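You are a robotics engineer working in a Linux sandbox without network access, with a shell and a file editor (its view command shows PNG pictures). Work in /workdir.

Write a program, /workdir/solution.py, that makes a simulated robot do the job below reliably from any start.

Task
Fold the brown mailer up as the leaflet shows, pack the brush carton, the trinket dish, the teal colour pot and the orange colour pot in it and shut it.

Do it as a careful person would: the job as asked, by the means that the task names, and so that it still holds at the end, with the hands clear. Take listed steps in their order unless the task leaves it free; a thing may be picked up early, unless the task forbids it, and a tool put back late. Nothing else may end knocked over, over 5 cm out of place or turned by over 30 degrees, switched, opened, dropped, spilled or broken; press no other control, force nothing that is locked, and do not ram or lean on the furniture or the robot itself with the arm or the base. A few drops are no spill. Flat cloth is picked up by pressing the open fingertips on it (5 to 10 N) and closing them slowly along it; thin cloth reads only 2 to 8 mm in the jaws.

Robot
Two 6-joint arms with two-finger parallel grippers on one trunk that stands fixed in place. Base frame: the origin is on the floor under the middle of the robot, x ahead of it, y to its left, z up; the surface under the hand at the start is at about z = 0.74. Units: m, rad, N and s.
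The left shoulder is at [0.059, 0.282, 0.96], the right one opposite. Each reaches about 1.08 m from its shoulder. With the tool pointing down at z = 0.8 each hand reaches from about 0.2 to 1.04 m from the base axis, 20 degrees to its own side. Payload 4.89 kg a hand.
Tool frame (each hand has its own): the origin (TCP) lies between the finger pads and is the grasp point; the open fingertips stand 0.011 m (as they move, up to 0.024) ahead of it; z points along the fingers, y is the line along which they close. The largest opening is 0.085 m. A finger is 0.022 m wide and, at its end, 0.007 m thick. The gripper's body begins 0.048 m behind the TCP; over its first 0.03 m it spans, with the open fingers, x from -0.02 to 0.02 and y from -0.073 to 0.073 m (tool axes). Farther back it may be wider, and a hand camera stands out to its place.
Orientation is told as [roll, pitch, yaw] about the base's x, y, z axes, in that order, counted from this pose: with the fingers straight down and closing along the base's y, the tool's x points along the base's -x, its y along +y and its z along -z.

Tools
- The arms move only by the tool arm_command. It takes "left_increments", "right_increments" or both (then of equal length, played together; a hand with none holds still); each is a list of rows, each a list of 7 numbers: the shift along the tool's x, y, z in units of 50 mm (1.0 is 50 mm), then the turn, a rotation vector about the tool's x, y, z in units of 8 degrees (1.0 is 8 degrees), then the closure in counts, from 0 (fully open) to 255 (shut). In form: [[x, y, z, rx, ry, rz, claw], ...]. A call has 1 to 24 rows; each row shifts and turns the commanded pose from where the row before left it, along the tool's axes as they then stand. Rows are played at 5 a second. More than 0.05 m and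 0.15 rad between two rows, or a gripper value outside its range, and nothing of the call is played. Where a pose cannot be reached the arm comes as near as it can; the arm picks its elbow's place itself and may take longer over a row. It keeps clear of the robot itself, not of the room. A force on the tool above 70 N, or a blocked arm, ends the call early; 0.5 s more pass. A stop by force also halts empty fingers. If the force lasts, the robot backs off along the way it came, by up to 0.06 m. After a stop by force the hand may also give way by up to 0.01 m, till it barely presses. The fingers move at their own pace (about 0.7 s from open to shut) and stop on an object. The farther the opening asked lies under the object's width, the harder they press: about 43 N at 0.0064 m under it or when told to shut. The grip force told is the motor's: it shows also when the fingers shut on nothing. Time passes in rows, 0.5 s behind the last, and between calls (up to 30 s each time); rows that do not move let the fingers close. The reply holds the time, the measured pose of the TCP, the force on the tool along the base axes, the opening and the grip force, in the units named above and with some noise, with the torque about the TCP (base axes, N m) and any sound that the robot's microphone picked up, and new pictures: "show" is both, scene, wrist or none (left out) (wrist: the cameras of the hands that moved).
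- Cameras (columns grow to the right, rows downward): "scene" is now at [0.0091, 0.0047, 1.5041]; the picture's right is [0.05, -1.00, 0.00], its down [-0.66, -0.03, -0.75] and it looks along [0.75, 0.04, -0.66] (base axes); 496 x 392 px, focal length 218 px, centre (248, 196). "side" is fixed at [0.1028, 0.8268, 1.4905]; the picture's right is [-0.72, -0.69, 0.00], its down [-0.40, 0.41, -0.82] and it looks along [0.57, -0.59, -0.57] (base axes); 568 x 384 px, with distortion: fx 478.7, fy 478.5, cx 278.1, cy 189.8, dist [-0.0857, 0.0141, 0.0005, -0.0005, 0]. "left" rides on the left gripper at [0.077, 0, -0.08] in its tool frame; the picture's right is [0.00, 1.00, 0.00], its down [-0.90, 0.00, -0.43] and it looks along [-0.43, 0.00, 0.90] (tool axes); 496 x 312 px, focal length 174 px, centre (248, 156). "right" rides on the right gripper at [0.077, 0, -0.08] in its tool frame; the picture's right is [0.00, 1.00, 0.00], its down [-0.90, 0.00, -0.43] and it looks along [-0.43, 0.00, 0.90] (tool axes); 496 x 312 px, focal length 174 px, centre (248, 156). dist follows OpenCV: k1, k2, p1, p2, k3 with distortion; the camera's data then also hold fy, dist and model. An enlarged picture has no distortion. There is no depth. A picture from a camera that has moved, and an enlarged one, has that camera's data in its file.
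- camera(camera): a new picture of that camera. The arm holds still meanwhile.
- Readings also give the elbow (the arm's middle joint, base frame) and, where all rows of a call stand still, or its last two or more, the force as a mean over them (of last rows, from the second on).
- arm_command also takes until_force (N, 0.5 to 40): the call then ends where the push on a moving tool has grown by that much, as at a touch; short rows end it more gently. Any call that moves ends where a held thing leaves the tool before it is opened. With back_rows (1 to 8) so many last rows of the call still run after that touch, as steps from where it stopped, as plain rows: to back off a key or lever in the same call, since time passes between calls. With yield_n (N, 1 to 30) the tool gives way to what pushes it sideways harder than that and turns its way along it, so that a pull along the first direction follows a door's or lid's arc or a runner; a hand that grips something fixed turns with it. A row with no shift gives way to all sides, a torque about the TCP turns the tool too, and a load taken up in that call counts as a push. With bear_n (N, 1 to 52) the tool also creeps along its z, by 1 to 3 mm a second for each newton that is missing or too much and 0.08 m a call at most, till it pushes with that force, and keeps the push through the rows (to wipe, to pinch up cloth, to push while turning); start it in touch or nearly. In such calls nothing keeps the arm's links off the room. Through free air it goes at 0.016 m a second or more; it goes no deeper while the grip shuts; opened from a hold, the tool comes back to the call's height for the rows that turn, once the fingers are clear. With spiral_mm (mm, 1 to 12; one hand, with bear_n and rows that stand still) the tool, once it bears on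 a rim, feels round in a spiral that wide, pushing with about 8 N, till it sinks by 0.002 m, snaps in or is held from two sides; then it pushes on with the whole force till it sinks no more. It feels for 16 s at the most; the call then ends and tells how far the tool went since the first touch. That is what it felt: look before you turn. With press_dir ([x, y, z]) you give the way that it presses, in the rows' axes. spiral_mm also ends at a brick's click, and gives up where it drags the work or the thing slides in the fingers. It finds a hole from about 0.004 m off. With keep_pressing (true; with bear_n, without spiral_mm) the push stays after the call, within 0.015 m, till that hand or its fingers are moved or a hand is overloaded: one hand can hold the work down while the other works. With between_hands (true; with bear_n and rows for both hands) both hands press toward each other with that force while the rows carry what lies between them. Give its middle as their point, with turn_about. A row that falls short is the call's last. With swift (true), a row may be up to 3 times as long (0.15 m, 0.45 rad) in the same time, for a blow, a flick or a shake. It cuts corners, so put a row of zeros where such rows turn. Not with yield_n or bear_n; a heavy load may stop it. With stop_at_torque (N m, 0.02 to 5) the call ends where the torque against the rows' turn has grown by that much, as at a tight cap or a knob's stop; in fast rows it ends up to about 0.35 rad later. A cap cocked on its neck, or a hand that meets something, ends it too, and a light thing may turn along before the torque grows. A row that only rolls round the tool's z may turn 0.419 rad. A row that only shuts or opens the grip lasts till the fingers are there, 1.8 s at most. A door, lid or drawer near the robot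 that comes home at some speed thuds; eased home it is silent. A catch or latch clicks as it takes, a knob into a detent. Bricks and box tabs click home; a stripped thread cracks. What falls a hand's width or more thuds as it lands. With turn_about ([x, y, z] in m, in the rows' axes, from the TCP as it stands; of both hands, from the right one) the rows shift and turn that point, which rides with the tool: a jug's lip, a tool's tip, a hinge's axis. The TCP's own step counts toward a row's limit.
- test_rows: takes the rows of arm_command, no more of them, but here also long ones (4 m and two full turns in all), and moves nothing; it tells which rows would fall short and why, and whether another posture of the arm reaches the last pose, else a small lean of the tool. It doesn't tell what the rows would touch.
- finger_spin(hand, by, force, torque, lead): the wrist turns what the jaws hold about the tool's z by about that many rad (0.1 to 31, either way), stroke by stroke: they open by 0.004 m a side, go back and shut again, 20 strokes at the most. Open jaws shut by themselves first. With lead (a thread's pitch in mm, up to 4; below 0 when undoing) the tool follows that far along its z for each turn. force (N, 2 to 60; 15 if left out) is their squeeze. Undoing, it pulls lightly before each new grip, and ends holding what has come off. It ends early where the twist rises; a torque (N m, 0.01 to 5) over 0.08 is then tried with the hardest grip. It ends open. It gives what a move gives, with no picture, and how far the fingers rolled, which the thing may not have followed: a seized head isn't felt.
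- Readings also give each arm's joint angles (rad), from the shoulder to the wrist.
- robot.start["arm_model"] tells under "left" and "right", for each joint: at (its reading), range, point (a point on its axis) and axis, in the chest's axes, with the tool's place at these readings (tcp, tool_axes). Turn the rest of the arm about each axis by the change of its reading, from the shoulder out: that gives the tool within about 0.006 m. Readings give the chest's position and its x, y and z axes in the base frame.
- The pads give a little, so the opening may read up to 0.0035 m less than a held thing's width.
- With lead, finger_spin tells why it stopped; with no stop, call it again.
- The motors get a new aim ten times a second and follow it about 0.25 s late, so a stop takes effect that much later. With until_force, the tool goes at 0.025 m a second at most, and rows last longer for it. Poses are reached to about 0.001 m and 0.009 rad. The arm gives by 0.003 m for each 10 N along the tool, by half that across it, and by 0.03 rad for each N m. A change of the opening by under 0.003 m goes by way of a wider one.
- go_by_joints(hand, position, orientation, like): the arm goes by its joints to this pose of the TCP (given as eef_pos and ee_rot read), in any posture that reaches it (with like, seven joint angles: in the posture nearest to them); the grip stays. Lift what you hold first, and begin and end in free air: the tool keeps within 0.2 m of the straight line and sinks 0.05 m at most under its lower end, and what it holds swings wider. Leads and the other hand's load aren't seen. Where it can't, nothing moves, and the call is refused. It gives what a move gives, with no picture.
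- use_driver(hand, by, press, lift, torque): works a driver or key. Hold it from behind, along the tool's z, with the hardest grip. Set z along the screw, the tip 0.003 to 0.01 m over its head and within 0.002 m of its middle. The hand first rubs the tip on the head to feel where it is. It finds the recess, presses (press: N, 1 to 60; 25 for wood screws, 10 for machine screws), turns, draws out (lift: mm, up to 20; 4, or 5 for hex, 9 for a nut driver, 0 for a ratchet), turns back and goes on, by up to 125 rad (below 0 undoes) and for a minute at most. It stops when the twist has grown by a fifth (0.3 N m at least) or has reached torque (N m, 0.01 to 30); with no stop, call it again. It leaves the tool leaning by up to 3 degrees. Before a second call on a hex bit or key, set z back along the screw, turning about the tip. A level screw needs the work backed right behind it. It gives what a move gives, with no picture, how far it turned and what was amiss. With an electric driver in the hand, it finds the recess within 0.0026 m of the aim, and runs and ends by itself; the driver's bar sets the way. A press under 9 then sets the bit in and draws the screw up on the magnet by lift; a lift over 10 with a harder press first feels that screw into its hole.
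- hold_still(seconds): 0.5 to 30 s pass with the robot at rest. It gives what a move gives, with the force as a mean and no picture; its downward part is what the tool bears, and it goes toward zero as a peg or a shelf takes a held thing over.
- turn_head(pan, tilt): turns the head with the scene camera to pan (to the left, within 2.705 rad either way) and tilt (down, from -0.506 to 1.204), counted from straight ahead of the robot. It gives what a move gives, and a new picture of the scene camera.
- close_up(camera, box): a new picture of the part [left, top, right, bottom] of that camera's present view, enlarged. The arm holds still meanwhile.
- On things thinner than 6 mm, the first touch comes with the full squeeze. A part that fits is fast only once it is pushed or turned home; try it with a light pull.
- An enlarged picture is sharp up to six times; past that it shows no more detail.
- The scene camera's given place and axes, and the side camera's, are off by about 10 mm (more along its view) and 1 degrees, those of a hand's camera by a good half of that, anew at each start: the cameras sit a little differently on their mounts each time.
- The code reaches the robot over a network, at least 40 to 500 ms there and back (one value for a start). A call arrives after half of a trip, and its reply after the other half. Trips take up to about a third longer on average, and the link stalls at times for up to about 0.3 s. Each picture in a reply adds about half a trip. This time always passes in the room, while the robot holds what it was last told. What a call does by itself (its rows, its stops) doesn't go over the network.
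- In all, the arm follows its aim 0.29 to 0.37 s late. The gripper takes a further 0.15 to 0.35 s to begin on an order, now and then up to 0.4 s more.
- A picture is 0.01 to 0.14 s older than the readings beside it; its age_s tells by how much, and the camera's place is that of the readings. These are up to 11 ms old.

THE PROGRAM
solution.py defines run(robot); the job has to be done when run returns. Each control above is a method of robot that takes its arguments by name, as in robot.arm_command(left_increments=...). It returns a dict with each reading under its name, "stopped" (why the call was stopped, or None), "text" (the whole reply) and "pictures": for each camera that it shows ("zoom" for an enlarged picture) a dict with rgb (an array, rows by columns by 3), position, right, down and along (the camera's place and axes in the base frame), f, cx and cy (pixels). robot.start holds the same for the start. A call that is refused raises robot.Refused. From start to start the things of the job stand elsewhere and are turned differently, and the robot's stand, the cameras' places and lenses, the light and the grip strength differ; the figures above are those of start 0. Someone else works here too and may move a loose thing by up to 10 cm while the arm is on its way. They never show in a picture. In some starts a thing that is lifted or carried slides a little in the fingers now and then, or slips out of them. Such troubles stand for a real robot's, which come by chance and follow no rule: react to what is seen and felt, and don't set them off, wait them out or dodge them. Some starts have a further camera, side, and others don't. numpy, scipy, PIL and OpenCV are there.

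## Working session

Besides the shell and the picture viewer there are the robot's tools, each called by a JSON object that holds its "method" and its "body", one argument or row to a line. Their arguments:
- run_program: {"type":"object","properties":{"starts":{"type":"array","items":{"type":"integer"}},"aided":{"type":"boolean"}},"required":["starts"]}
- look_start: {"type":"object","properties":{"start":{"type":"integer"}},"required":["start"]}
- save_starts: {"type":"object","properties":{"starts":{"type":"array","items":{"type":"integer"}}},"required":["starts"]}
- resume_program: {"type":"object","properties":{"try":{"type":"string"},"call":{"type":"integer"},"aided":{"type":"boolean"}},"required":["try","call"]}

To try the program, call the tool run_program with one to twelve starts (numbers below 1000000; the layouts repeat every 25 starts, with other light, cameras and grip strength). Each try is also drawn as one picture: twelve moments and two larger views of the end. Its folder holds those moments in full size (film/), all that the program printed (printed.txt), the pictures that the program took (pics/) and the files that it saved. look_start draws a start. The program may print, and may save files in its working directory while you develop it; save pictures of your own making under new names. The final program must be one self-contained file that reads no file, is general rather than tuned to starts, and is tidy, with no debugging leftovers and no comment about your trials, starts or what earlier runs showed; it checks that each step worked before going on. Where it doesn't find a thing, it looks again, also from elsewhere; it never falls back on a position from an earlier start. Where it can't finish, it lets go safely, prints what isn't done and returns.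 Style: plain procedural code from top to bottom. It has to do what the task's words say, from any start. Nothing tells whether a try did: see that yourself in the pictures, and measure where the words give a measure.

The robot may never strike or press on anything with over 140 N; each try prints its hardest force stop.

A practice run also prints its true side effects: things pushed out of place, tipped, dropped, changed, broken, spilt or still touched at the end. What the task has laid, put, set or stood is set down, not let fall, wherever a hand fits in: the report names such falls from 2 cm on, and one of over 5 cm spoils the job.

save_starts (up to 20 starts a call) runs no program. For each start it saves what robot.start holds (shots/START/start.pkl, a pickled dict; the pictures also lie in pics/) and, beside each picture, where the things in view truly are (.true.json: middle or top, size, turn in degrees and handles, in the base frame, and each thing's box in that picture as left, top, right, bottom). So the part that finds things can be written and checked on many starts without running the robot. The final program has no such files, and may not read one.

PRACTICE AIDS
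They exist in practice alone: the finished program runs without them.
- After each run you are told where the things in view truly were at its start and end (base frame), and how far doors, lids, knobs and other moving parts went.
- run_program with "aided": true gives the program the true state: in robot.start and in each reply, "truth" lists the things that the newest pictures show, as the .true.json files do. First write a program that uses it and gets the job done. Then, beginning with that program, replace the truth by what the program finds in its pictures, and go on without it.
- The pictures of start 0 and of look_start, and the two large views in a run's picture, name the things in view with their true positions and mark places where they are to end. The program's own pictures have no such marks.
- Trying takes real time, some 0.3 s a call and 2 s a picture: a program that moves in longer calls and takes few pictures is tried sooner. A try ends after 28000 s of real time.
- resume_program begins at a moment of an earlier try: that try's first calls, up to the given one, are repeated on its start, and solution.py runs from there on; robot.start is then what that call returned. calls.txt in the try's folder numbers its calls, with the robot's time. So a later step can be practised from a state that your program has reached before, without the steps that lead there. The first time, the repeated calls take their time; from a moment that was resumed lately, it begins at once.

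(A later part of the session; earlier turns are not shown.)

View /workdir/runs/002_start0/pics/001_zoom.png

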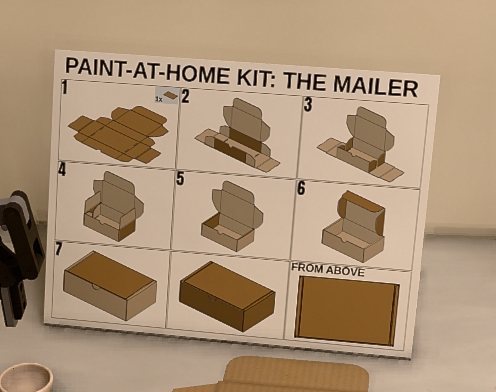

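View /workdir/runs/002_start0/pics/006_zoom.png

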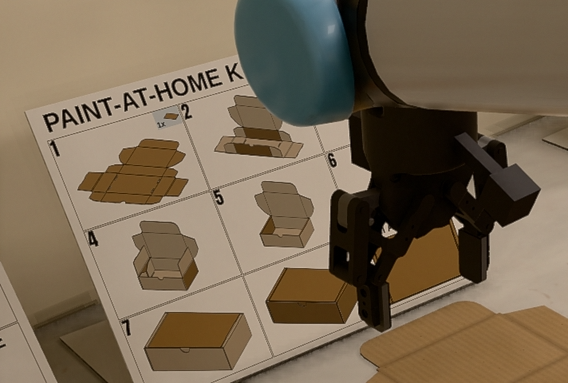

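View /workdir/runs/002_start0/pics/007_zoom.png

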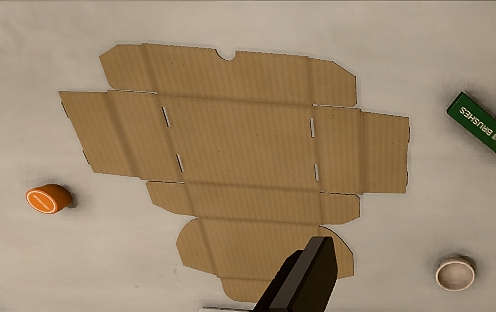

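View /workdir/runs/002_start0/film.png

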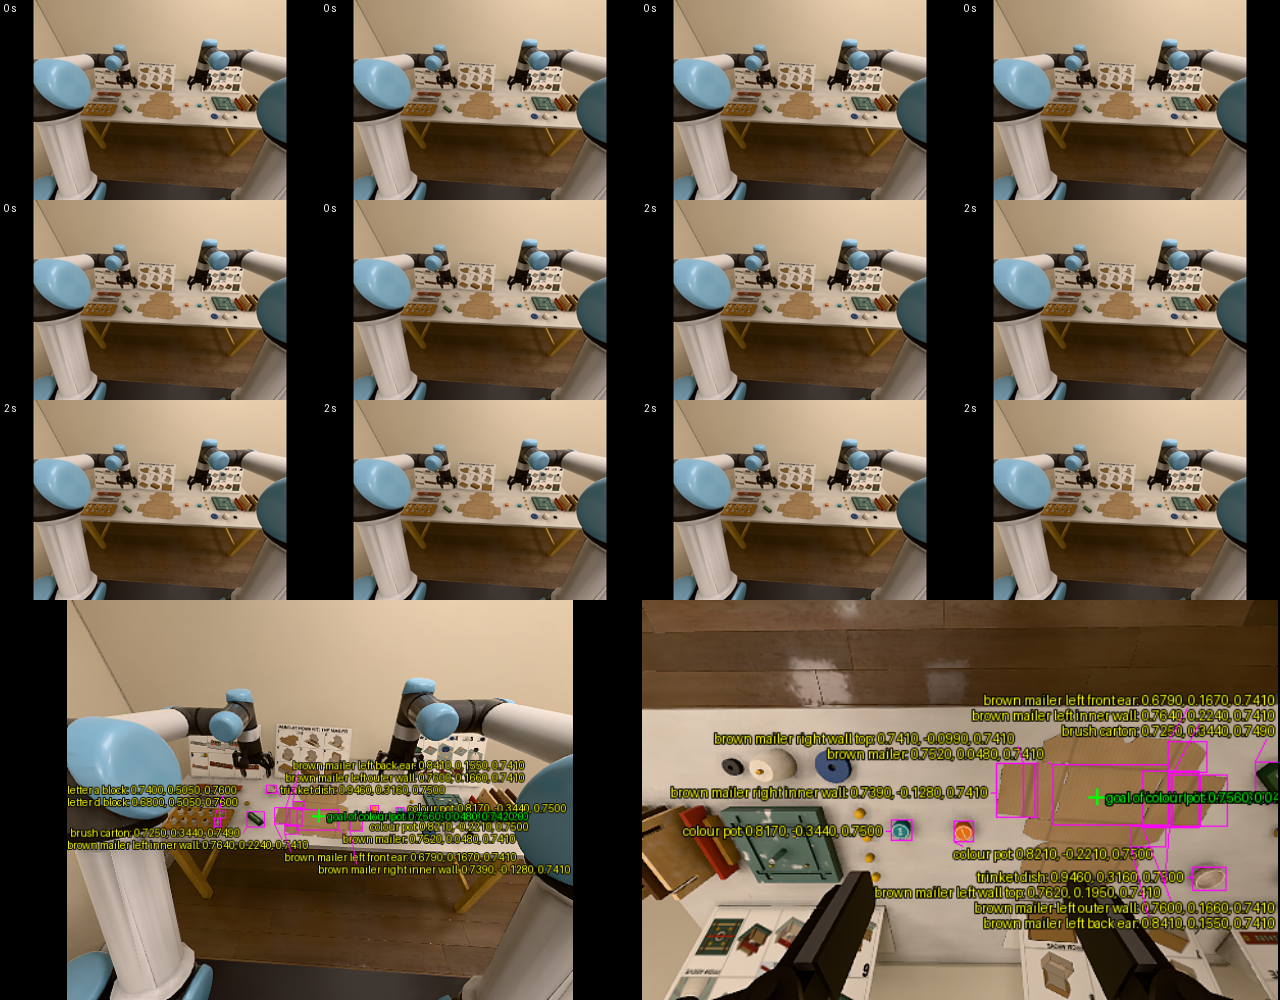

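```bash
cd /workdir; cat > /tmp/ls.py <<'EOF'
import json,glob,pickle
for s in range(20):
    d=pickle.load(open(f'shots/{s}/start.pkl','rb'))
    T={}
    for f in glob.glob(f'shots/{s}/pics/*.true.json'):
        j=json.load(open(f))
        if isinstance(j,dict): j=j.get('things',j)
        for t in j:
            T[(t['name'],tuple(t.get('centre',t.get('top'))))]=t
    print('=====',s,list(d['pictures']),d['left_eef_pos'],d['right_eef_pos'],d['chest position'],d['head pan, tilt'])
    for k,t in sorted(T.items()):
        if 'moves' in t: continue
        print('   ',t['name'],t.get('centre',t.get('top')),t.get('size'),t.get('yaw'),t.get('foot_top_z'))
EOF
python3 /tmp/ls.py; cat shots/0/pics/000_left.true.json
```

```text
===== 0 ['scene', 'right', 'left', 'side'] [0.7104, 0.2834, 1.012] [0.6487, -0.2203, 1.063] [-0.0001, -0.0, 0.96] [0.049, 0.724]
    brass thumb nut [0.83, 0.415, 0.746] [0.025, 0.025, 0.012] -90.0 [0.74, 0.752]
    brown mailer [0.752, 0.048, 0.741] [0.181, 0.112, 0.002] -94.0 [0.74, 0.742]
    brown mailer inside [0.756, 0.048, 0.742] [0.142, 0.086] -94.0 None
    brush carton [0.725, 0.344, 0.749] [0.095, 0.028, 0.018] -128.0 [0.74, 0.758]
    colour pot [0.817, -0.344, 0.75] [0.037, 0.037, 0.021] -179.0 [0.74, 0.761]
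    colour pot [0.821, -0.221, 0.75] [0.037, 0.037, 0.021] -159.0 [0.74, 0.761]
    letter a block [0.74, 0.505, 0.76] [0.016, 0.028, 0.031] -85.0 [0.745, 0.776]
    letter d block [0.68, 0.505, 0.76] [0.016, 0.028, 0.031] 94.0 [0.745, 0.776]
    trinket dish [0.946, 0.316, 0.75] [0.058, 0.055, 0.02] -110.0 [0.74, 0.76]
===== 1 ['scene', 'right', 'left', 'side'] [0.5295, 0.1843, 1.0662] [0.5734, -0.2102, 0.9973] [0.0001, -0.0001, 0.9601] [-0.017, 0.744]
    brown mailer [0.758, -0.063, 0.741] [0.181, 0.112, 0.002] -76.0 [0.74, 0.742]
    brown mailer inside [0.761, -0.062, 0.742] [0.142, 0.086] -76.0 None
    brush carton [0.841, 0.243, 0.749] [0.095, 0.028, 0.018] 179.0 [0.74, 0.758]
    colour pot [0.698, -0.293, 0.75] [0.037, 0.037, 0.021] -100.0 [0.74, 0.761]
    colour pot [0.974, -0.205, 0.75] [0.037, 0.037, 0.021] 141.0 [0.74, 0.761]
    mould key [0.785, -0.423, 0.748] [0.019, 0.019, 0.016] -90.0 [0.74, 0.756]
    pouring collar [0.69, -0.45, 0.746] [0.059, 0.059, 0.012] -90.0 [0.74, 0.752]
    trinket dish [0.878, 0.331, 0.75] [0.058, 0.055, 0.02] 77.0 [0.74, 0.76]
===== 2 ['scene', 'right', 'left', 'side'] [0.677, 0.2885, 1.0606] [0.5815, -0.2765, 1.0239] [-0.0001, 0.0002, 0.9599] [0.131, 0.775]
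    brass thumb nut [0.83, 0.415, 0.746] [0.025, 0.025, 0.012] -90.0 [0.74, 0.752]
    brown mailer [0.772, -0.011, 0.741] [0.181, 0.112, 0.002] -91.0 [0.74, 0.742]
    brown mailer inside [0.776, -0.011, 0.742] [0.142, 0.086] -91.0 None
    brush carton [0.738, 0.332, 0.749] [0.095, 0.028, 0.018] 83.0 [0.74, 0.758]
    colour pot [0.649, -0.206, 0.75] [0.037, 0.037, 0.021] 171.0 [0.74, 0.761]
    colour pot [1.017, -0.181, 0.75] [0.037, 0.037, 0.021] 29.0 [0.74, 0.761]
    letter d block [0.68, 0.505, 0.76] [0.016, 0.028, 0.031] 94.0 [0.745, 0.776]
    pouring collar [0.69, -0.45, 0.746] [0.059, 0.059, 0.012] -90.0 [0.74, 0.752]
    trinket dish [0.951, 0.301, 0.75] [0.058, 0.055, 0.02] 9.0 [0.74, 0.76]
===== 3 ['scene', 'right', 'left', 'side'] [0.5362, 0.1636, 1.0798] [0.6789, -0.416, 1.0618] [0.0001, 0.0001, 0.9601] [-0.021, 0.717]
    brown mailer [0.86, -0.097, 0.741] [0.181, 0.112, 0.002] 88.0 [0.74, 0.742]
    brown mailer inside [0.856, -0.097, 0.742] [0.142, 0.086] 88.0 None
    brush carton [0.964, 0.169, 0.749] [0.095, 0.028, 0.018] 20.0 [0.74, 0.758]
    colour pot [0.831, -0.352, 0.75] [0.037, 0.037, 0.021] 15.0 [0.74, 0.761]
    colour pot [1.023, -0.34, 0.75] [0.037, 0.037, 0.021] -57.0 [0.74, 0.761]
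    mould key [0.835, -0.523, 0.748] [0.019, 0.019, 0.016] -90.0 [0.74, 0.756]
    mould key [0.89, -0.518, 0.748] [0.019, 0.019, 0.016] -90.0 [0.74, 0.756]
    plaster cup model [0.735, -0.645, 0.766] [0.054, 0.054, 0.052] -90.0 [0.74, 0.792]
    pouring collar [0.74, -0.55, 0.746] [0.059, 0.059, 0.012] -90.0 [0.74, 0.752]
    trinket dish [0.889, 0.25, 0.75] [0.058, 0.055, 0.02] -95.0 [0.74, 0.76]
===== 4 ['scene', 'right', 'left', 'side'] [0.5879, 0.137, 1.0382] [0.6579, -0.4128, 0.9738] [-0.0, -0.0001, 0.9602] [-0.03, 0.731]
    brown mailer [0.76, -0.075, 0.741] [0.181, 0.112, 0.002] -75.0 [0.74, 0.742]
    brown mailer inside [0.764, -0.074, 0.742] [0.142, 0.086] -75.0 None
    brush carton [0.714, 0.27, 0.749] [0.095, 0.028, 0.018] 12.0 [0.74, 0.758]
    colour pot [0.829, -0.419, 0.75] [0.037, 0.037, 0.021] 110.0 [0.74, 0.761]
    colour pot [0.957, -0.272, 0.75] [0.037, 0.037, 0.021] -134.0 [0.74, 0.761]
    mould key [0.785, -0.523, 0.748] [0.019, 0.019, 0.016] -90.0 [0.74, 0.756]
    mould key [0.84, -0.518, 0.748] [0.019, 0.019, 0.016] -90.0 [0.74, 0.756]
    plaster cup model [0.685, -0.645, 0.766] [0.054, 0.054, 0.052] -90.0 [0.74, 0.792]
    pouring collar [0.69, -0.55, 0.746] [0.059, 0.059, 0.012] -90.0 [0.74, 0.752]
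    trinket dish [0.842, 0.175, 0.75] [0.058, 0.055, 0.02] 93.0 [0.74, 0.76]
===== 5 ['scene', 'right', 'left', 'side'] [0.513, 0.2259, 1.0593] [0.6218, -0.2262, 1.0215] [0.0, 0.0001, 0.9598] [0.093, 0.766]
    brown mailer [0.848, 0.089, 0.741] [0.181, 0.112, 0.002] 115.0 [0.74, 0.742]
    brown mailer inside [0.844, 0.087, 0.742] [0.142, 0.086] 115.0 None
    brush carton [0.695, 0.354, 0.749] [0.095, 0.028, 0.018] -12.0 [0.74, 0.758]
    colour pot [0.767, -0.315, 0.75] [0.037, 0.037, 0.021] 83.0 [0.74, 0.761]
    colour pot [0.9, -0.224, 0.75] [0.037, 0.037, 0.021] -86.0 [0.74, 0.761]
    mould key [0.785, -0.423, 0.748] [0.019, 0.019, 0.016] -90.0 [0.74, 0.756]
    mould key [0.84, -0.418, 0.748] [0.019, 0.019, 0.016] -90.0 [0.74, 0.756]
    pouring collar [0.69, -0.45, 0.746] [0.059, 0.059, 0.012] -90.0 [0.74, 0.752]
    trinket dish [0.662, 0.243, 0.75] [0.058, 0.055, 0.02] -170.0 [0.74, 0.76]
===== 6 ['scene', 'right', 'left', 'side'] [0.6528, 0.1805, 1.0519] [0.5677, -0.345, 1.0138] [0.0002, 0.0001, 0.9601] [-0.075, 0.735]
    brown mailer [0.814, -0.205, 0.741] [0.181, 0.112, 0.002] 14.0 [0.74, 0.742]
    brown mailer inside [0.813, -0.201, 0.742] [0.142, 0.086] 14.0 None
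    brush carton [0.745, 0.205, 0.749] [0.095, 0.028, 0.018] 147.0 [0.74, 0.758]
    colour pot [0.767, -0.437, 0.75] [0.037, 0.037, 0.021] -58.0 [0.74, 0.761]
    colour pot [0.956, -0.345, 0.75] [0.037, 0.037, 0.021] 148.0 [0.74, 0.761]
    letter a block [0.79, 0.405, 0.76] [0.016, 0.028, 0.031] -85.0 [0.745, 0.776]
    letter d block [0.73, 0.405, 0.76] [0.016, 0.028, 0.031] 94.0 [0.745, 0.776]
    pouring collar [0.74, -0.55, 0.746] [0.059, 0.059, 0.012] -90.0 [0.74, 0.752]
    trinket dish [0.987, 0.155, 0.75] [0.058, 0.055, 0.02] -74.0 [0.74, 0.76]
===== 7 ['scene', 'right', 'left', 'side'] [0.5352, 0.2951, 1.0748] [0.637, -0.2702, 1.0299] [-0.0001, 0.0, 0.9599] [0.108, 0.6]
    brown mailer [0.838, 0.059, 0.741] [0.181, 0.112, 0.002] 87.0 [0.74, 0.742]
    brown mailer inside [0.834, 0.059, 0.742] [0.142, 0.086] 87.0 None
    brush carton [0.745, 0.313, 0.749] [0.095, 0.028, 0.018] -151.0 [0.74, 0.758]
    colour pot [0.709, -0.234, 0.75] [0.037, 0.037, 0.021] -116.0 [0.74, 0.761]
    colour pot [0.969, -0.379, 0.75] [0.037, 0.037, 0.021] 167.0 [0.74, 0.761]
    letter d block [0.73, 0.455, 0.76] [0.016, 0.028, 0.031] 94.0 [0.745, 0.776]
    mould key [0.835, -0.473, 0.748] [0.019, 0.019, 0.016] -90.0 [0.74, 0.756]
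    pouring collar [0.74, -0.5, 0.746] [0.059, 0.059, 0.012] -90.0 [0.74, 0.752]
    trinket dish [0.985, 0.229, 0.75] [0.058, 0.055, 0.02] 167.0 [0.74, 0.76]
===== 8 ['scene', 'right', 'left', 'side'] [0.5037, 0.2461, 1.0598] [0.7105, -0.3379, 0.9883] [0.0001, -0.0, 0.9599] [0.059, 0.759]
    brown mailer [0.753, 0.037, 0.741] [0.181, 0.112, 0.002] -68.0 [0.74, 0.742]
    brown mailer inside [0.756, 0.039, 0.742] [0.142, 0.086] -68.0 None
    brush carton [0.693, 0.293, 0.749] [0.095, 0.028, 0.018] -168.0 [0.74, 0.758]
    colour pot [0.718, -0.225, 0.75] [0.037, 0.037, 0.021] 85.0 [0.74, 0.761]
    colour pot [0.91, -0.166, 0.75] [0.037, 0.037, 0.021] -49.0 [0.74, 0.761]
    mould key [0.785, -0.423, 0.748] [0.019, 0.019, 0.016] -90.0 [0.74, 0.756]
    mould key [0.84, -0.418, 0.748] [0.019, 0.019, 0.016] -90.0 [0.74, 0.756]
    mould key [0.895, -0.424, 0.748] [0.019, 0.019, 0.016] -90.0 [0.74, 0.756]
    mould key [0.95, -0.42, 0.748] [0.019, 0.019, 0.016] -90.0 [0.74, 0.756]
    plaster cup model [0.685, -0.545, 0.766] [0.054, 0.054, 0.052] -90.0 [0.74, 0.792]
    pouring collar [0.69, -0.45, 0.746] [0.059, 0.059, 0.012] -90.0 [0.74, 0.752]
    trinket dish [0.867, 0.286, 0.75] [0.058, 0.055, 0.02] 145.0 [0.74, 0.76]
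===== 9 ['scene', 'right', 'left', 'side'] [0.6669, 0.316, 1.0029] [0.6876, -0.3794, 1.0665] [-0.0003, 0.0001, 0.96] [0.07, 0.773]
    brass thumb nut [0.83, 0.415, 0.746] [0.025, 0.025, 0.012] -90.0 [0.74, 0.752]
    brown mailer [0.782, -0.054, 0.741] [0.181, 0.112, 0.002] -102.0 [0.74, 0.742]
    brown mailer inside [0.786, -0.055, 0.742] [0.142, 0.086] -102.0 None
    brush carton [0.701, 0.192, 0.749] [0.095, 0.028, 0.018] 79.0 [0.74, 0.758]
    colour pot [0.862, -0.215, 0.75] [0.037, 0.037, 0.021] 172.0 [0.74, 0.761]
    colour pot [0.884, -0.294, 0.75] [0.037, 0.037, 0.021] -117.0 [0.74, 0.761]
    letter a block [0.74, 0.505, 0.76] [0.016, 0.028, 0.031] -85.0 [0.745, 0.776]
    letter d block [0.68, 0.505, 0.76] [0.016, 0.028, 0.031] 94.0 [0.745, 0.776]
    letter e block [0.68, 0.555, 0.76] [0.016, 0.028, 0.031] -93.0 [0.745, 0.776]
    letter m block [0.74, 0.555, 0.76] [0.016, 0.028, 0.031] -92.0 [0.745, 0.776]
    mould key [0.785, -0.423, 0.748] [0.019, 0.019, 0.016] -90.0 [0.74, 0.756]
    mould key [0.84, -0.418, 0.748] [0.019, 0.019, 0.016] -90.0 [0.74, 0.756]
    plaster cup model [0.685, -0.545, 0.766] [0.054, 0.054, 0.052] -90.0 [0.74, 0.792]
    pouring collar [0.69, -0.45, 0.746] [0.059, 0.059, 0.012] -90.0 [0.74, 0.752]
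    trinket dish [0.8, 0.307, 0.75] [0.058, 0.055, 0.02] -8.0 [0.74, 0.76]
===== 10 ['scene', 'right', 'left', 'side'] [0.5595, 0.2844, 1.0542] [0.5261, -0.1936, 0.9835] [0.0001, -0.0001, 0.9598] [-0.056, 0.515]
    brown mailer [0.758, 0.024, 0.741] [0.181, 0.112, 0.002] -81.0 [0.74, 0.742]
    brown mailer inside [0.762, 0.024, 0.742] [0.142, 0.086] -81.0 None
    brush carton [0.773, 0.344, 0.749] [0.095, 0.028, 0.018] 72.0 [0.74, 0.758]
    colour pot [0.721, -0.253, 0.75] [0.037, 0.037, 0.021] -22.0 [0.74, 0.761]
    colour pot [1.034, -0.131, 0.75] [0.037, 0.037, 0.021] 56.0 [0.74, 0.761]
    pouring collar [0.74, -0.4, 0.746] [0.059, 0.059, 0.012] -90.0 [0.74, 0.752]
    trinket dish [0.874, 0.377, 0.75] [0.058, 0.055, 0.02] -134.0 [0.74, 0.76]
===== 11 ['scene', 'right', 'left', 'side'] [0.3866, 0.6107, 1.0202] [0.5046, -0.2438, 1.063] [0.0, -0.0, 0.9601] [0.075, 0.789]
    brown mailer [0.8, 0.021, 0.741] [0.181, 0.112, 0.002] 144.0 [0.74, 0.742]
    brown mailer inside [0.797, 0.018, 0.742] [0.142, 0.086] 144.0 None
    brush carton [0.977, 0.278, 0.749] [0.095, 0.028, 0.018] -171.0 [0.74, 0.758]
    colour pot [0.865, -0.387, 0.75] [0.037, 0.037, 0.021] 134.0 [0.74, 0.761]
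    colour pot [0.893, -0.287, 0.75] [0.037, 0.037, 0.021] -119.0 [0.74, 0.761]
    letter a block [0.73, 0.605, 0.76] [0.016, 0.028, 0.031] -94.0 [0.745, 0.776]
    letter e block [0.73, 0.505, 0.76] [0.016, 0.028, 0.031] -93.0 [0.745, 0.776]
    letter h block [0.73, 0.555, 0.76] [0.016, 0.028, 0.031] -87.0 [0.745, 0.776]
    trinket dish [0.871, 0.229, 0.75] [0.058, 0.055, 0.02] -143.0 [0.74, 0.76]
===== 12 ['scene', 'right', 'left', 'side'] [0.6955, 0.2291, 1.0162] [0.668, -0.3393, 0.9821] [-0.0002, 0.0001, 0.9601] [0.009, 0.749]
    brown mailer [0.74, -0.017, 0.741] [0.181, 0.112, 0.002] -81.0 [0.74, 0.742]
    brown mailer inside [0.744, -0.017, 0.742] [0.142, 0.086] -81.0 None
    brush carton [0.691, 0.246, 0.749] [0.095, 0.028, 0.018] -24.0 [0.74, 0.758]
    colour pot [0.88, -0.215, 0.75] [0.037, 0.037, 0.021] 148.0 [0.74, 0.761]
    colour pot [0.975, -0.193, 0.75] [0.037, 0.037, 0.021] -106.0 [0.74, 0.761]
    mould key [0.785, -0.423, 0.748] [0.019, 0.019, 0.016] -90.0 [0.74, 0.756]
    mould key [0.84, -0.418, 0.748] [0.019, 0.019, 0.016] -90.0 [0.74, 0.756]
    plaster cup model [0.685, -0.545, 0.766] [0.054, 0.054, 0.052] -90.0 [0.74, 0.792]
    pouring collar [0.69, -0.45, 0.746] [0.059, 0.059, 0.012] -90.0 [0.74, 0.752]
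    trinket dish [1.0, 0.278, 0.75] [0.058, 0.055, 0.02] -88.0 [0.74, 0.76]
===== 13 ['scene', 'right', 'left', 'side'] [0.6085, 0.2031, 1.0568] [0.6235, -0.2515, 1.0747] [-0.0003, -0.0001, 0.9599] [0.012, 0.717]
    brown mailer [0.889, -0.032, 0.741] [0.181, 0.112, 0.002] 69.0 [0.74, 0.742]
    brown mailer inside [0.885, -0.031, 0.742] [0.142, 0.086] 69.0 None
    brush carton [0.787, 0.274, 0.749] [0.095, 0.028, 0.018] 131.0 [0.74, 0.758]
    colour pot [0.807, -0.336, 0.75] [0.037, 0.037, 0.021] 6.0 [0.74, 0.761]
    colour pot [0.818, -0.268, 0.75] [0.037, 0.037, 0.021] 56.0 [0.74, 0.761]
    mould key [0.785, -0.423, 0.748] [0.019, 0.019, 0.016] -90.0 [0.74, 0.756]
    pouring collar [0.69, -0.45, 0.746] [0.059, 0.059, 0.012] -90.0 [0.74, 0.752]
    trinket dish [0.914, 0.277, 0.75] [0.058, 0.055, 0.02] 149.0 [0.74, 0.76]
===== 14 ['scene', 'right', 'left', 'side'] [0.5561, 0.3259, 1.0158] [0.5604, -0.1994, 1.0562] [0.0, 0.0, 0.9601] [0.119, 0.52]
    brown mailer [0.78, 0.056, 0.741] [0.181, 0.112, 0.002] -125.0 [0.74, 0.742]
    brown mailer inside [0.783, 0.054, 0.742] [0.142, 0.086] -125.0 None
    brush carton [0.736, 0.318, 0.749] [0.095, 0.028, 0.018] -109.0 [0.74, 0.758]
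    colour pot [0.731, -0.207, 0.75] [0.037, 0.037, 0.021] -135.0 [0.74, 0.761]
    colour pot [0.925, -0.235, 0.75] [0.037, 0.037, 0.021] 27.0 [0.74, 0.761]
    letter a block [0.74, 0.555, 0.76] [0.016, 0.028, 0.031] -85.0 [0.745, 0.776]
    letter d block [0.68, 0.555, 0.76] [0.016, 0.028, 0.031] 94.0 [0.745, 0.776]
    letter e block [0.68, 0.605, 0.76] [0.016, 0.028, 0.031] -93.0 [0.745, 0.776]
    pouring collar [0.69, -0.4, 0.746] [0.059, 0.059, 0.012] -90.0 [0.74, 0.752]
    trinket dish [0.903, 0.287, 0.75] [0.058, 0.055, 0.02] 160.0 [0.74, 0.76]
===== 15 ['scene', 'right', 'left', 'side'] [0.5914, 0.2354, 1.0612] [0.501, -0.3171, 1.0566] [0.0001, -0.0001, 0.9599] [-0.016, 0.789]
    brown mailer [0.729, -0.059, 0.741] [0.181, 0.112, 0.002] -64.0 [0.74, 0.742]
    brown mailer inside [0.732, -0.057, 0.742] [0.142, 0.086] -64.0 None
    brush carton [0.679, 0.327, 0.749] [0.095, 0.028, 0.018] 105.0 [0.74, 0.758]
    colour pot [0.701, -0.344, 0.75] [0.037, 0.037, 0.021] 170.0 [0.74, 0.761]
    colour pot [0.88, -0.356, 0.75] [0.037, 0.037, 0.021] 83.0 [0.74, 0.761]
    letter a block [0.74, 0.455, 0.76] [0.016, 0.028, 0.031] -85.0 [0.745, 0.776]
    letter d block [0.68, 0.455, 0.76] [0.016, 0.028, 0.031] 94.0 [0.745, 0.776]
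    letter e block [0.68, 0.505, 0.76] [0.016, 0.028, 0.031] -93.0 [0.745, 0.776]
    pouring collar [0.69, -0.5, 0.746] [0.059, 0.059, 0.012] -90.0 [0.74, 0.752]
    trinket dish [0.867, 0.157, 0.75] [0.058, 0.055, 0.02] -127.0 [0.74, 0.761]
===== 16 ['scene', 'right', 'left', 'side'] [0.6368, 0.2634, 0.9939] [0.5609, -0.2611, 1.0787] [-0.0002, -0.0001, 0.96] [-0.052, 0.768]
    brass thumb nut [0.83, 0.315, 0.746] [0.025, 0.025, 0.012] -90.0 [0.74, 0.752]
    brown mailer [0.704, -0.083, 0.741] [0.181, 0.112, 0.002] -89.0 [0.74, 0.742]
    brown mailer inside [0.708, -0.083, 0.742] [0.142, 0.086] -89.0 None
    brush carton [0.694, 0.261, 0.749] [0.095, 0.028, 0.018] -156.0 [0.74, 0.758]
    colour pot [0.851, -0.302, 0.75] [0.037, 0.037, 0.021] 145.0 [0.74, 0.761]
    colour pot [0.976, -0.249, 0.75] [0.037, 0.037, 0.021] -16.0 [0.74, 0.761]
    letter a block [0.74, 0.405, 0.76] [0.016, 0.028, 0.031] -85.0 [0.745, 0.776]
    letter d block [0.68, 0.405, 0.76] [0.016, 0.028, 0.031] 94.0 [0.745, 0.776]
    letter e block [0.68, 0.455, 0.76] [0.016, 0.028, 0.031] -93.0 [0.745, 0.776]
    letter h block [0.68, 0.505, 0.76] [0.016, 0.028, 0.031] -87.0 [0.745, 0.776]
    letter m block [0.74, 0.455, 0.76] [0.016, 0.028, 0.031] -92.0 [0.745, 0.776]
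    trinket dish [0.912, 0.156, 0.75] [0.058, 0.055, 0.02] 25.0 [0.74, 0.76]
===== 17 ['scene', 'right', 'left', 'side'] [0.6627, 0.2884, 1.0436] [0.7099, -0.3307, 0.9746] [-0.0001, 0.0002, 0.9599] [0.019, 0.6]
    brown mailer [0.787, -0.038, 0.741] [0.181, 0.112, 0.002] -58.0 [0.74, 0.742]
    brown mailer inside [0.791, -0.036, 0.742] [0.142, 0.086] -58.0 None
    brush carton [0.737, 0.281, 0.749] [0.095, 0.028, 0.018] 47.0 [0.74, 0.758]
    colour pot [0.684, -0.228, 0.75] [0.037, 0.037, 0.021] -68.0 [0.74, 0.761]
    colour pot [0.821, -0.278, 0.75] [0.037, 0.037, 0.021] -50.0 [0.74, 0.761]
    mould key [0.785, -0.423, 0.748] [0.019, 0.019, 0.016] -90.0 [0.74, 0.756]
    mould key [0.84, -0.418, 0.748] [0.019, 0.019, 0.016] -90.0 [0.74, 0.756]
    mould key [0.895, -0.424, 0.748] [0.019, 0.019, 0.016] -90.0 [0.74, 0.756]
    plaster cup model [0.685, -0.545, 0.766] [0.054, 0.054, 0.052] -90.0 [0.74, 0.792]
    pouring collar [0.69, -0.45, 0.746] [0.059, 0.059, 0.012] -90.0 [0.74, 0.752]
    trinket dish [0.874, 0.232, 0.75] [0.058, 0.055, 0.02] 171.0 [0.74, 0.76]
===== 18 ['scene', 'right', 'left', 'side'] [0.5202, 0.209, 1.0505] [0.6762, -0.2077, 1.0032] [-0.0001, 0.0001, 0.9601] [-0.017, 0.754]
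    brown mailer [0.725, 0.008, 0.741] [0.181, 0.112, 0.002] -125.0 [0.74, 0.742]
    brown mailer inside [0.728, 0.006, 0.742] [0.142, 0.086] -125.0 None
    brush carton [0.687, 0.32, 0.749] [0.095, 0.028, 0.018] 108.0 [0.74, 0.758]
    colour pot [0.838, -0.339, 0.75] [0.037, 0.037, 0.021] 119.0 [0.74, 0.761]
    colour pot [1.026, -0.113, 0.75] [0.037, 0.037, 0.021] -74.0 [0.74, 0.761]
    mould key [0.785, -0.423, 0.748] [0.019, 0.019, 0.016] -90.0 [0.74, 0.756]
    pouring collar [0.69, -0.45, 0.746] [0.059, 0.059, 0.012] -90.0 [0.74, 0.752]
    trinket dish [0.895, 0.328, 0.75] [0.058, 0.055, 0.02] -39.0 [0.74, 0.76]
===== 19 ['scene', 'right', 'left', 'side'] [0.5692, 0.1862, 1.0104] [0.547, -0.2715, 1.0213] [0.0001, 0.0001, 0.9599] [-0.101, 0.766]
    brown mailer [0.732, -0.045, 0.741] [0.181, 0.112, 0.002] -90.0 [0.74, 0.742]
    brown mailer inside [0.736, -0.045, 0.742] [0.142, 0.086] -90.0 None
    brush carton [0.922, 0.244, 0.749] [0.095, 0.028, 0.018] -87.0 [0.74, 0.758]
    colour pot [0.692, -0.326, 0.75] [0.037, 0.037, 0.021] -62.0 [0.74, 0.761]
    colour pot [0.883, -0.267, 0.75] [0.037, 0.037, 0.021] 8.0 [0.74, 0.761]
    pouring collar [0.69, -0.45, 0.746] [0.059, 0.059, 0.012] -90.0 [0.74, 0.752]
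    trinket dish [0.779, 0.26, 0.75] [0.058, 0.055, 0.02] 127.0 [0.74, 0.76]
{"time_s": 0.0, "things": [{"name": "brown mailer", "centre": [0.752, 0.048, 0.741], "size": [0.181, 0.112, 0.002], "yaw": -94.0, "tilt": 0, "foot_top_z": [0.74, 0.742], "box": [90, 104, 186, 160]}, {"name": "brush carton", "centre": [0.725, 0.344, 0.749], "size": [0.095, 0.028, 0.018], "yaw": -128.0, "tilt": 0, "foot_top_z": [0.74, 0.758], "box": [258, 103, 302, 143]}, {"name": "brown mailer inside", "top": [0.756, 0.048, 0.742], "size": [0.142, 0.086], "yaw": -94.0}, {"name": "trinket dish", "centre": [0.946, 0.316, 0.75], "size": [0.058, 0.055, 0.02], "yaw": -110.0, "tilt": 0, "foot_top_z": [0.74, 0.76], "box": [251, 198, 274, 218]}, {"name": "colour pot", "centre": [0.817, -0.344, 0.75], "size": [0.037, 0.037, 0.021], "yaw": -179.0, "tilt": 0, "foot_top_z": [0.74, 0.761]}, {"name": "colour pot", "centre": [0.821, -0.221, 0.75], "size": [0.037, 0.037, 0.021], "yaw": -159.0, "tilt": 0, "foot_top_z": [0.74, 0.761], "box": [15, 156, 42, 174]}, {"name": "brown mailer left inner wall", "centre": [0.764, 0.224, 0.741], "handles": [[0.766, 0.243, 0.741]], "moves": "turns", "axis": [1.0, -0.07, 0.0], "pivot": [0.762, 0.197, 0.741], "now": 0.0, "shut_open": [90.0, 0.0], "box": [210, 114, 237, 162]}, {"name": "brown mailer left wall top", "centre": [0.762, 0.195, 0.741], "moves": "turns", "axis": [1.0, -0.07, 0.0], "pivot": [0.762, 0.193, 0.741], "now": 0.0, "shut_open": [90.0, 0.0], "box": [208, 114, 211, 161]}, {"name": "brown mailer left front ear", "centre": [0.679, 0.167, 0.741], "handles": [[0.684, 0.186, 0.741]], "moves": "turns", "axis": [1.0, -0.07, 0.0], "pivot": [0.675, 0.142, 0.741], "now": -0.0, "shut_open": [90.0, 0.0], "box": [177, 83, 206, 112]}, {"name": "brown mailer left outer wall",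 "centre": [0.76, 0.166, 0.741], "moves": "turns", "axis": [1.0, -0.07, 0.0], "pivot": [0.758, 0.139, 0.741], "now": -0.0, "shut_open": [90.0, 0.0], "box": [181, 111, 209, 162]}, {"name": "brass thumb nut", "centre": [0.83, 0.415, 0.746], "size": [0.025, 0.025, 0.012], "yaw": -90.0, "tilt": 0, "foot_top_z": [0.74, 0.752], "box": [301, 162, 313, 173]}, {"name": "brown mailer left back ear", "centre": [0.841, 0.155, 0.741], "handles": [[0.839, 0.175, 0.741]], "moves": "turns", "axis": [1.0, -0.07, 0.0], "pivot": [0.841, 0.13, 0.741], "now": 0.0, "shut_open": [90.0, 0.0], "box": [185, 161, 208, 180]}, {"name": "letter d block", "centre": [0.68, 0.505, 0.76], "size": [0.016, 0.028, 0.031], "yaw": 94.0, "tilt": 0, "foot_top_z": [0.745, 0.776], "box": [359, 93, 379, 109]}, {"name": "letter a block", "centre": [0.74, 0.505, 0.76], "size": [0.016, 0.028, 0.031], "yaw": -85.0, "tilt": 0, "foot_top_z": [0.745, 0.776], "box": [351, 123, 369, 139]}, {"name": "brown mailer right inner wall", "centre": [0.739, -0.128, 0.741], "handles": [[0.737, -0.146, 0.741]], "moves": "turns", "axis": [-1.0, 0.07, 0.0], "pivot": [0.741, -0.101, 0.741], "now": 0.0, "shut_open": [90.0, 0.0], "box": [34, 103, 78, 152]}, {"name": "brown mailer right wall top", "centre": [0.741, -0.099, 0.741], "moves": "turns", "axis": [-1.0, 0.07, 0.0], "pivot": [0.741, -0.096, 0.741], "now": 0.0, "shut_open": [90.0, 0.0], "box": [60, 103, 80, 152]}]}
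```

```bash
cd /workdir; mkdir -p view; cat > /tmp/m.py <<'EOF'
import pickle,numpy as np,cv2
from PIL import Image
def ortho(p,x0=0.5,x1=1.3,y0=-0.65,y1=0.65,res=0.0022,z=0.74):
    xs=np.arange(x1,x0,-res); ys=np.arange(y1,y0,-res)
    X,Y=np.meshgrid(xs,ys,indexing='ij')
    P=np.stack([X,Y,np.full_like(X,z)],-1)-p['position']
    d=P@p['along']
    u=p['cx']+p['f']*(P@p['right'])/d; v=p['cy']+p['f']*(P@p['down'])/d
    return cv2.remap(p['rgb'],u.astype('f4'),v.astype('f4'),cv2.INTER_LINEAR)
for k in range(2):
    ims=[]
    for s in range(10*k,10*k+10):
        d=pickle.load(open(f'shots/{s}/start.pkl','rb'))
        im=ortho(d['pictures']['scene'])
        cv2.putText(im,str(s),(5,25),0,0.9,(255,0,0),2)
        ims.append(im)
    ims+= [ims[0]*0]*2
    Image.fromarray(np.vstack([np.hstack(ims[3*i:3*i+3]) for i in range(4)])).save(f'view/ortho{k}.png')
EOF
python3 /tmp/m.py
```

```text
(no output)
```

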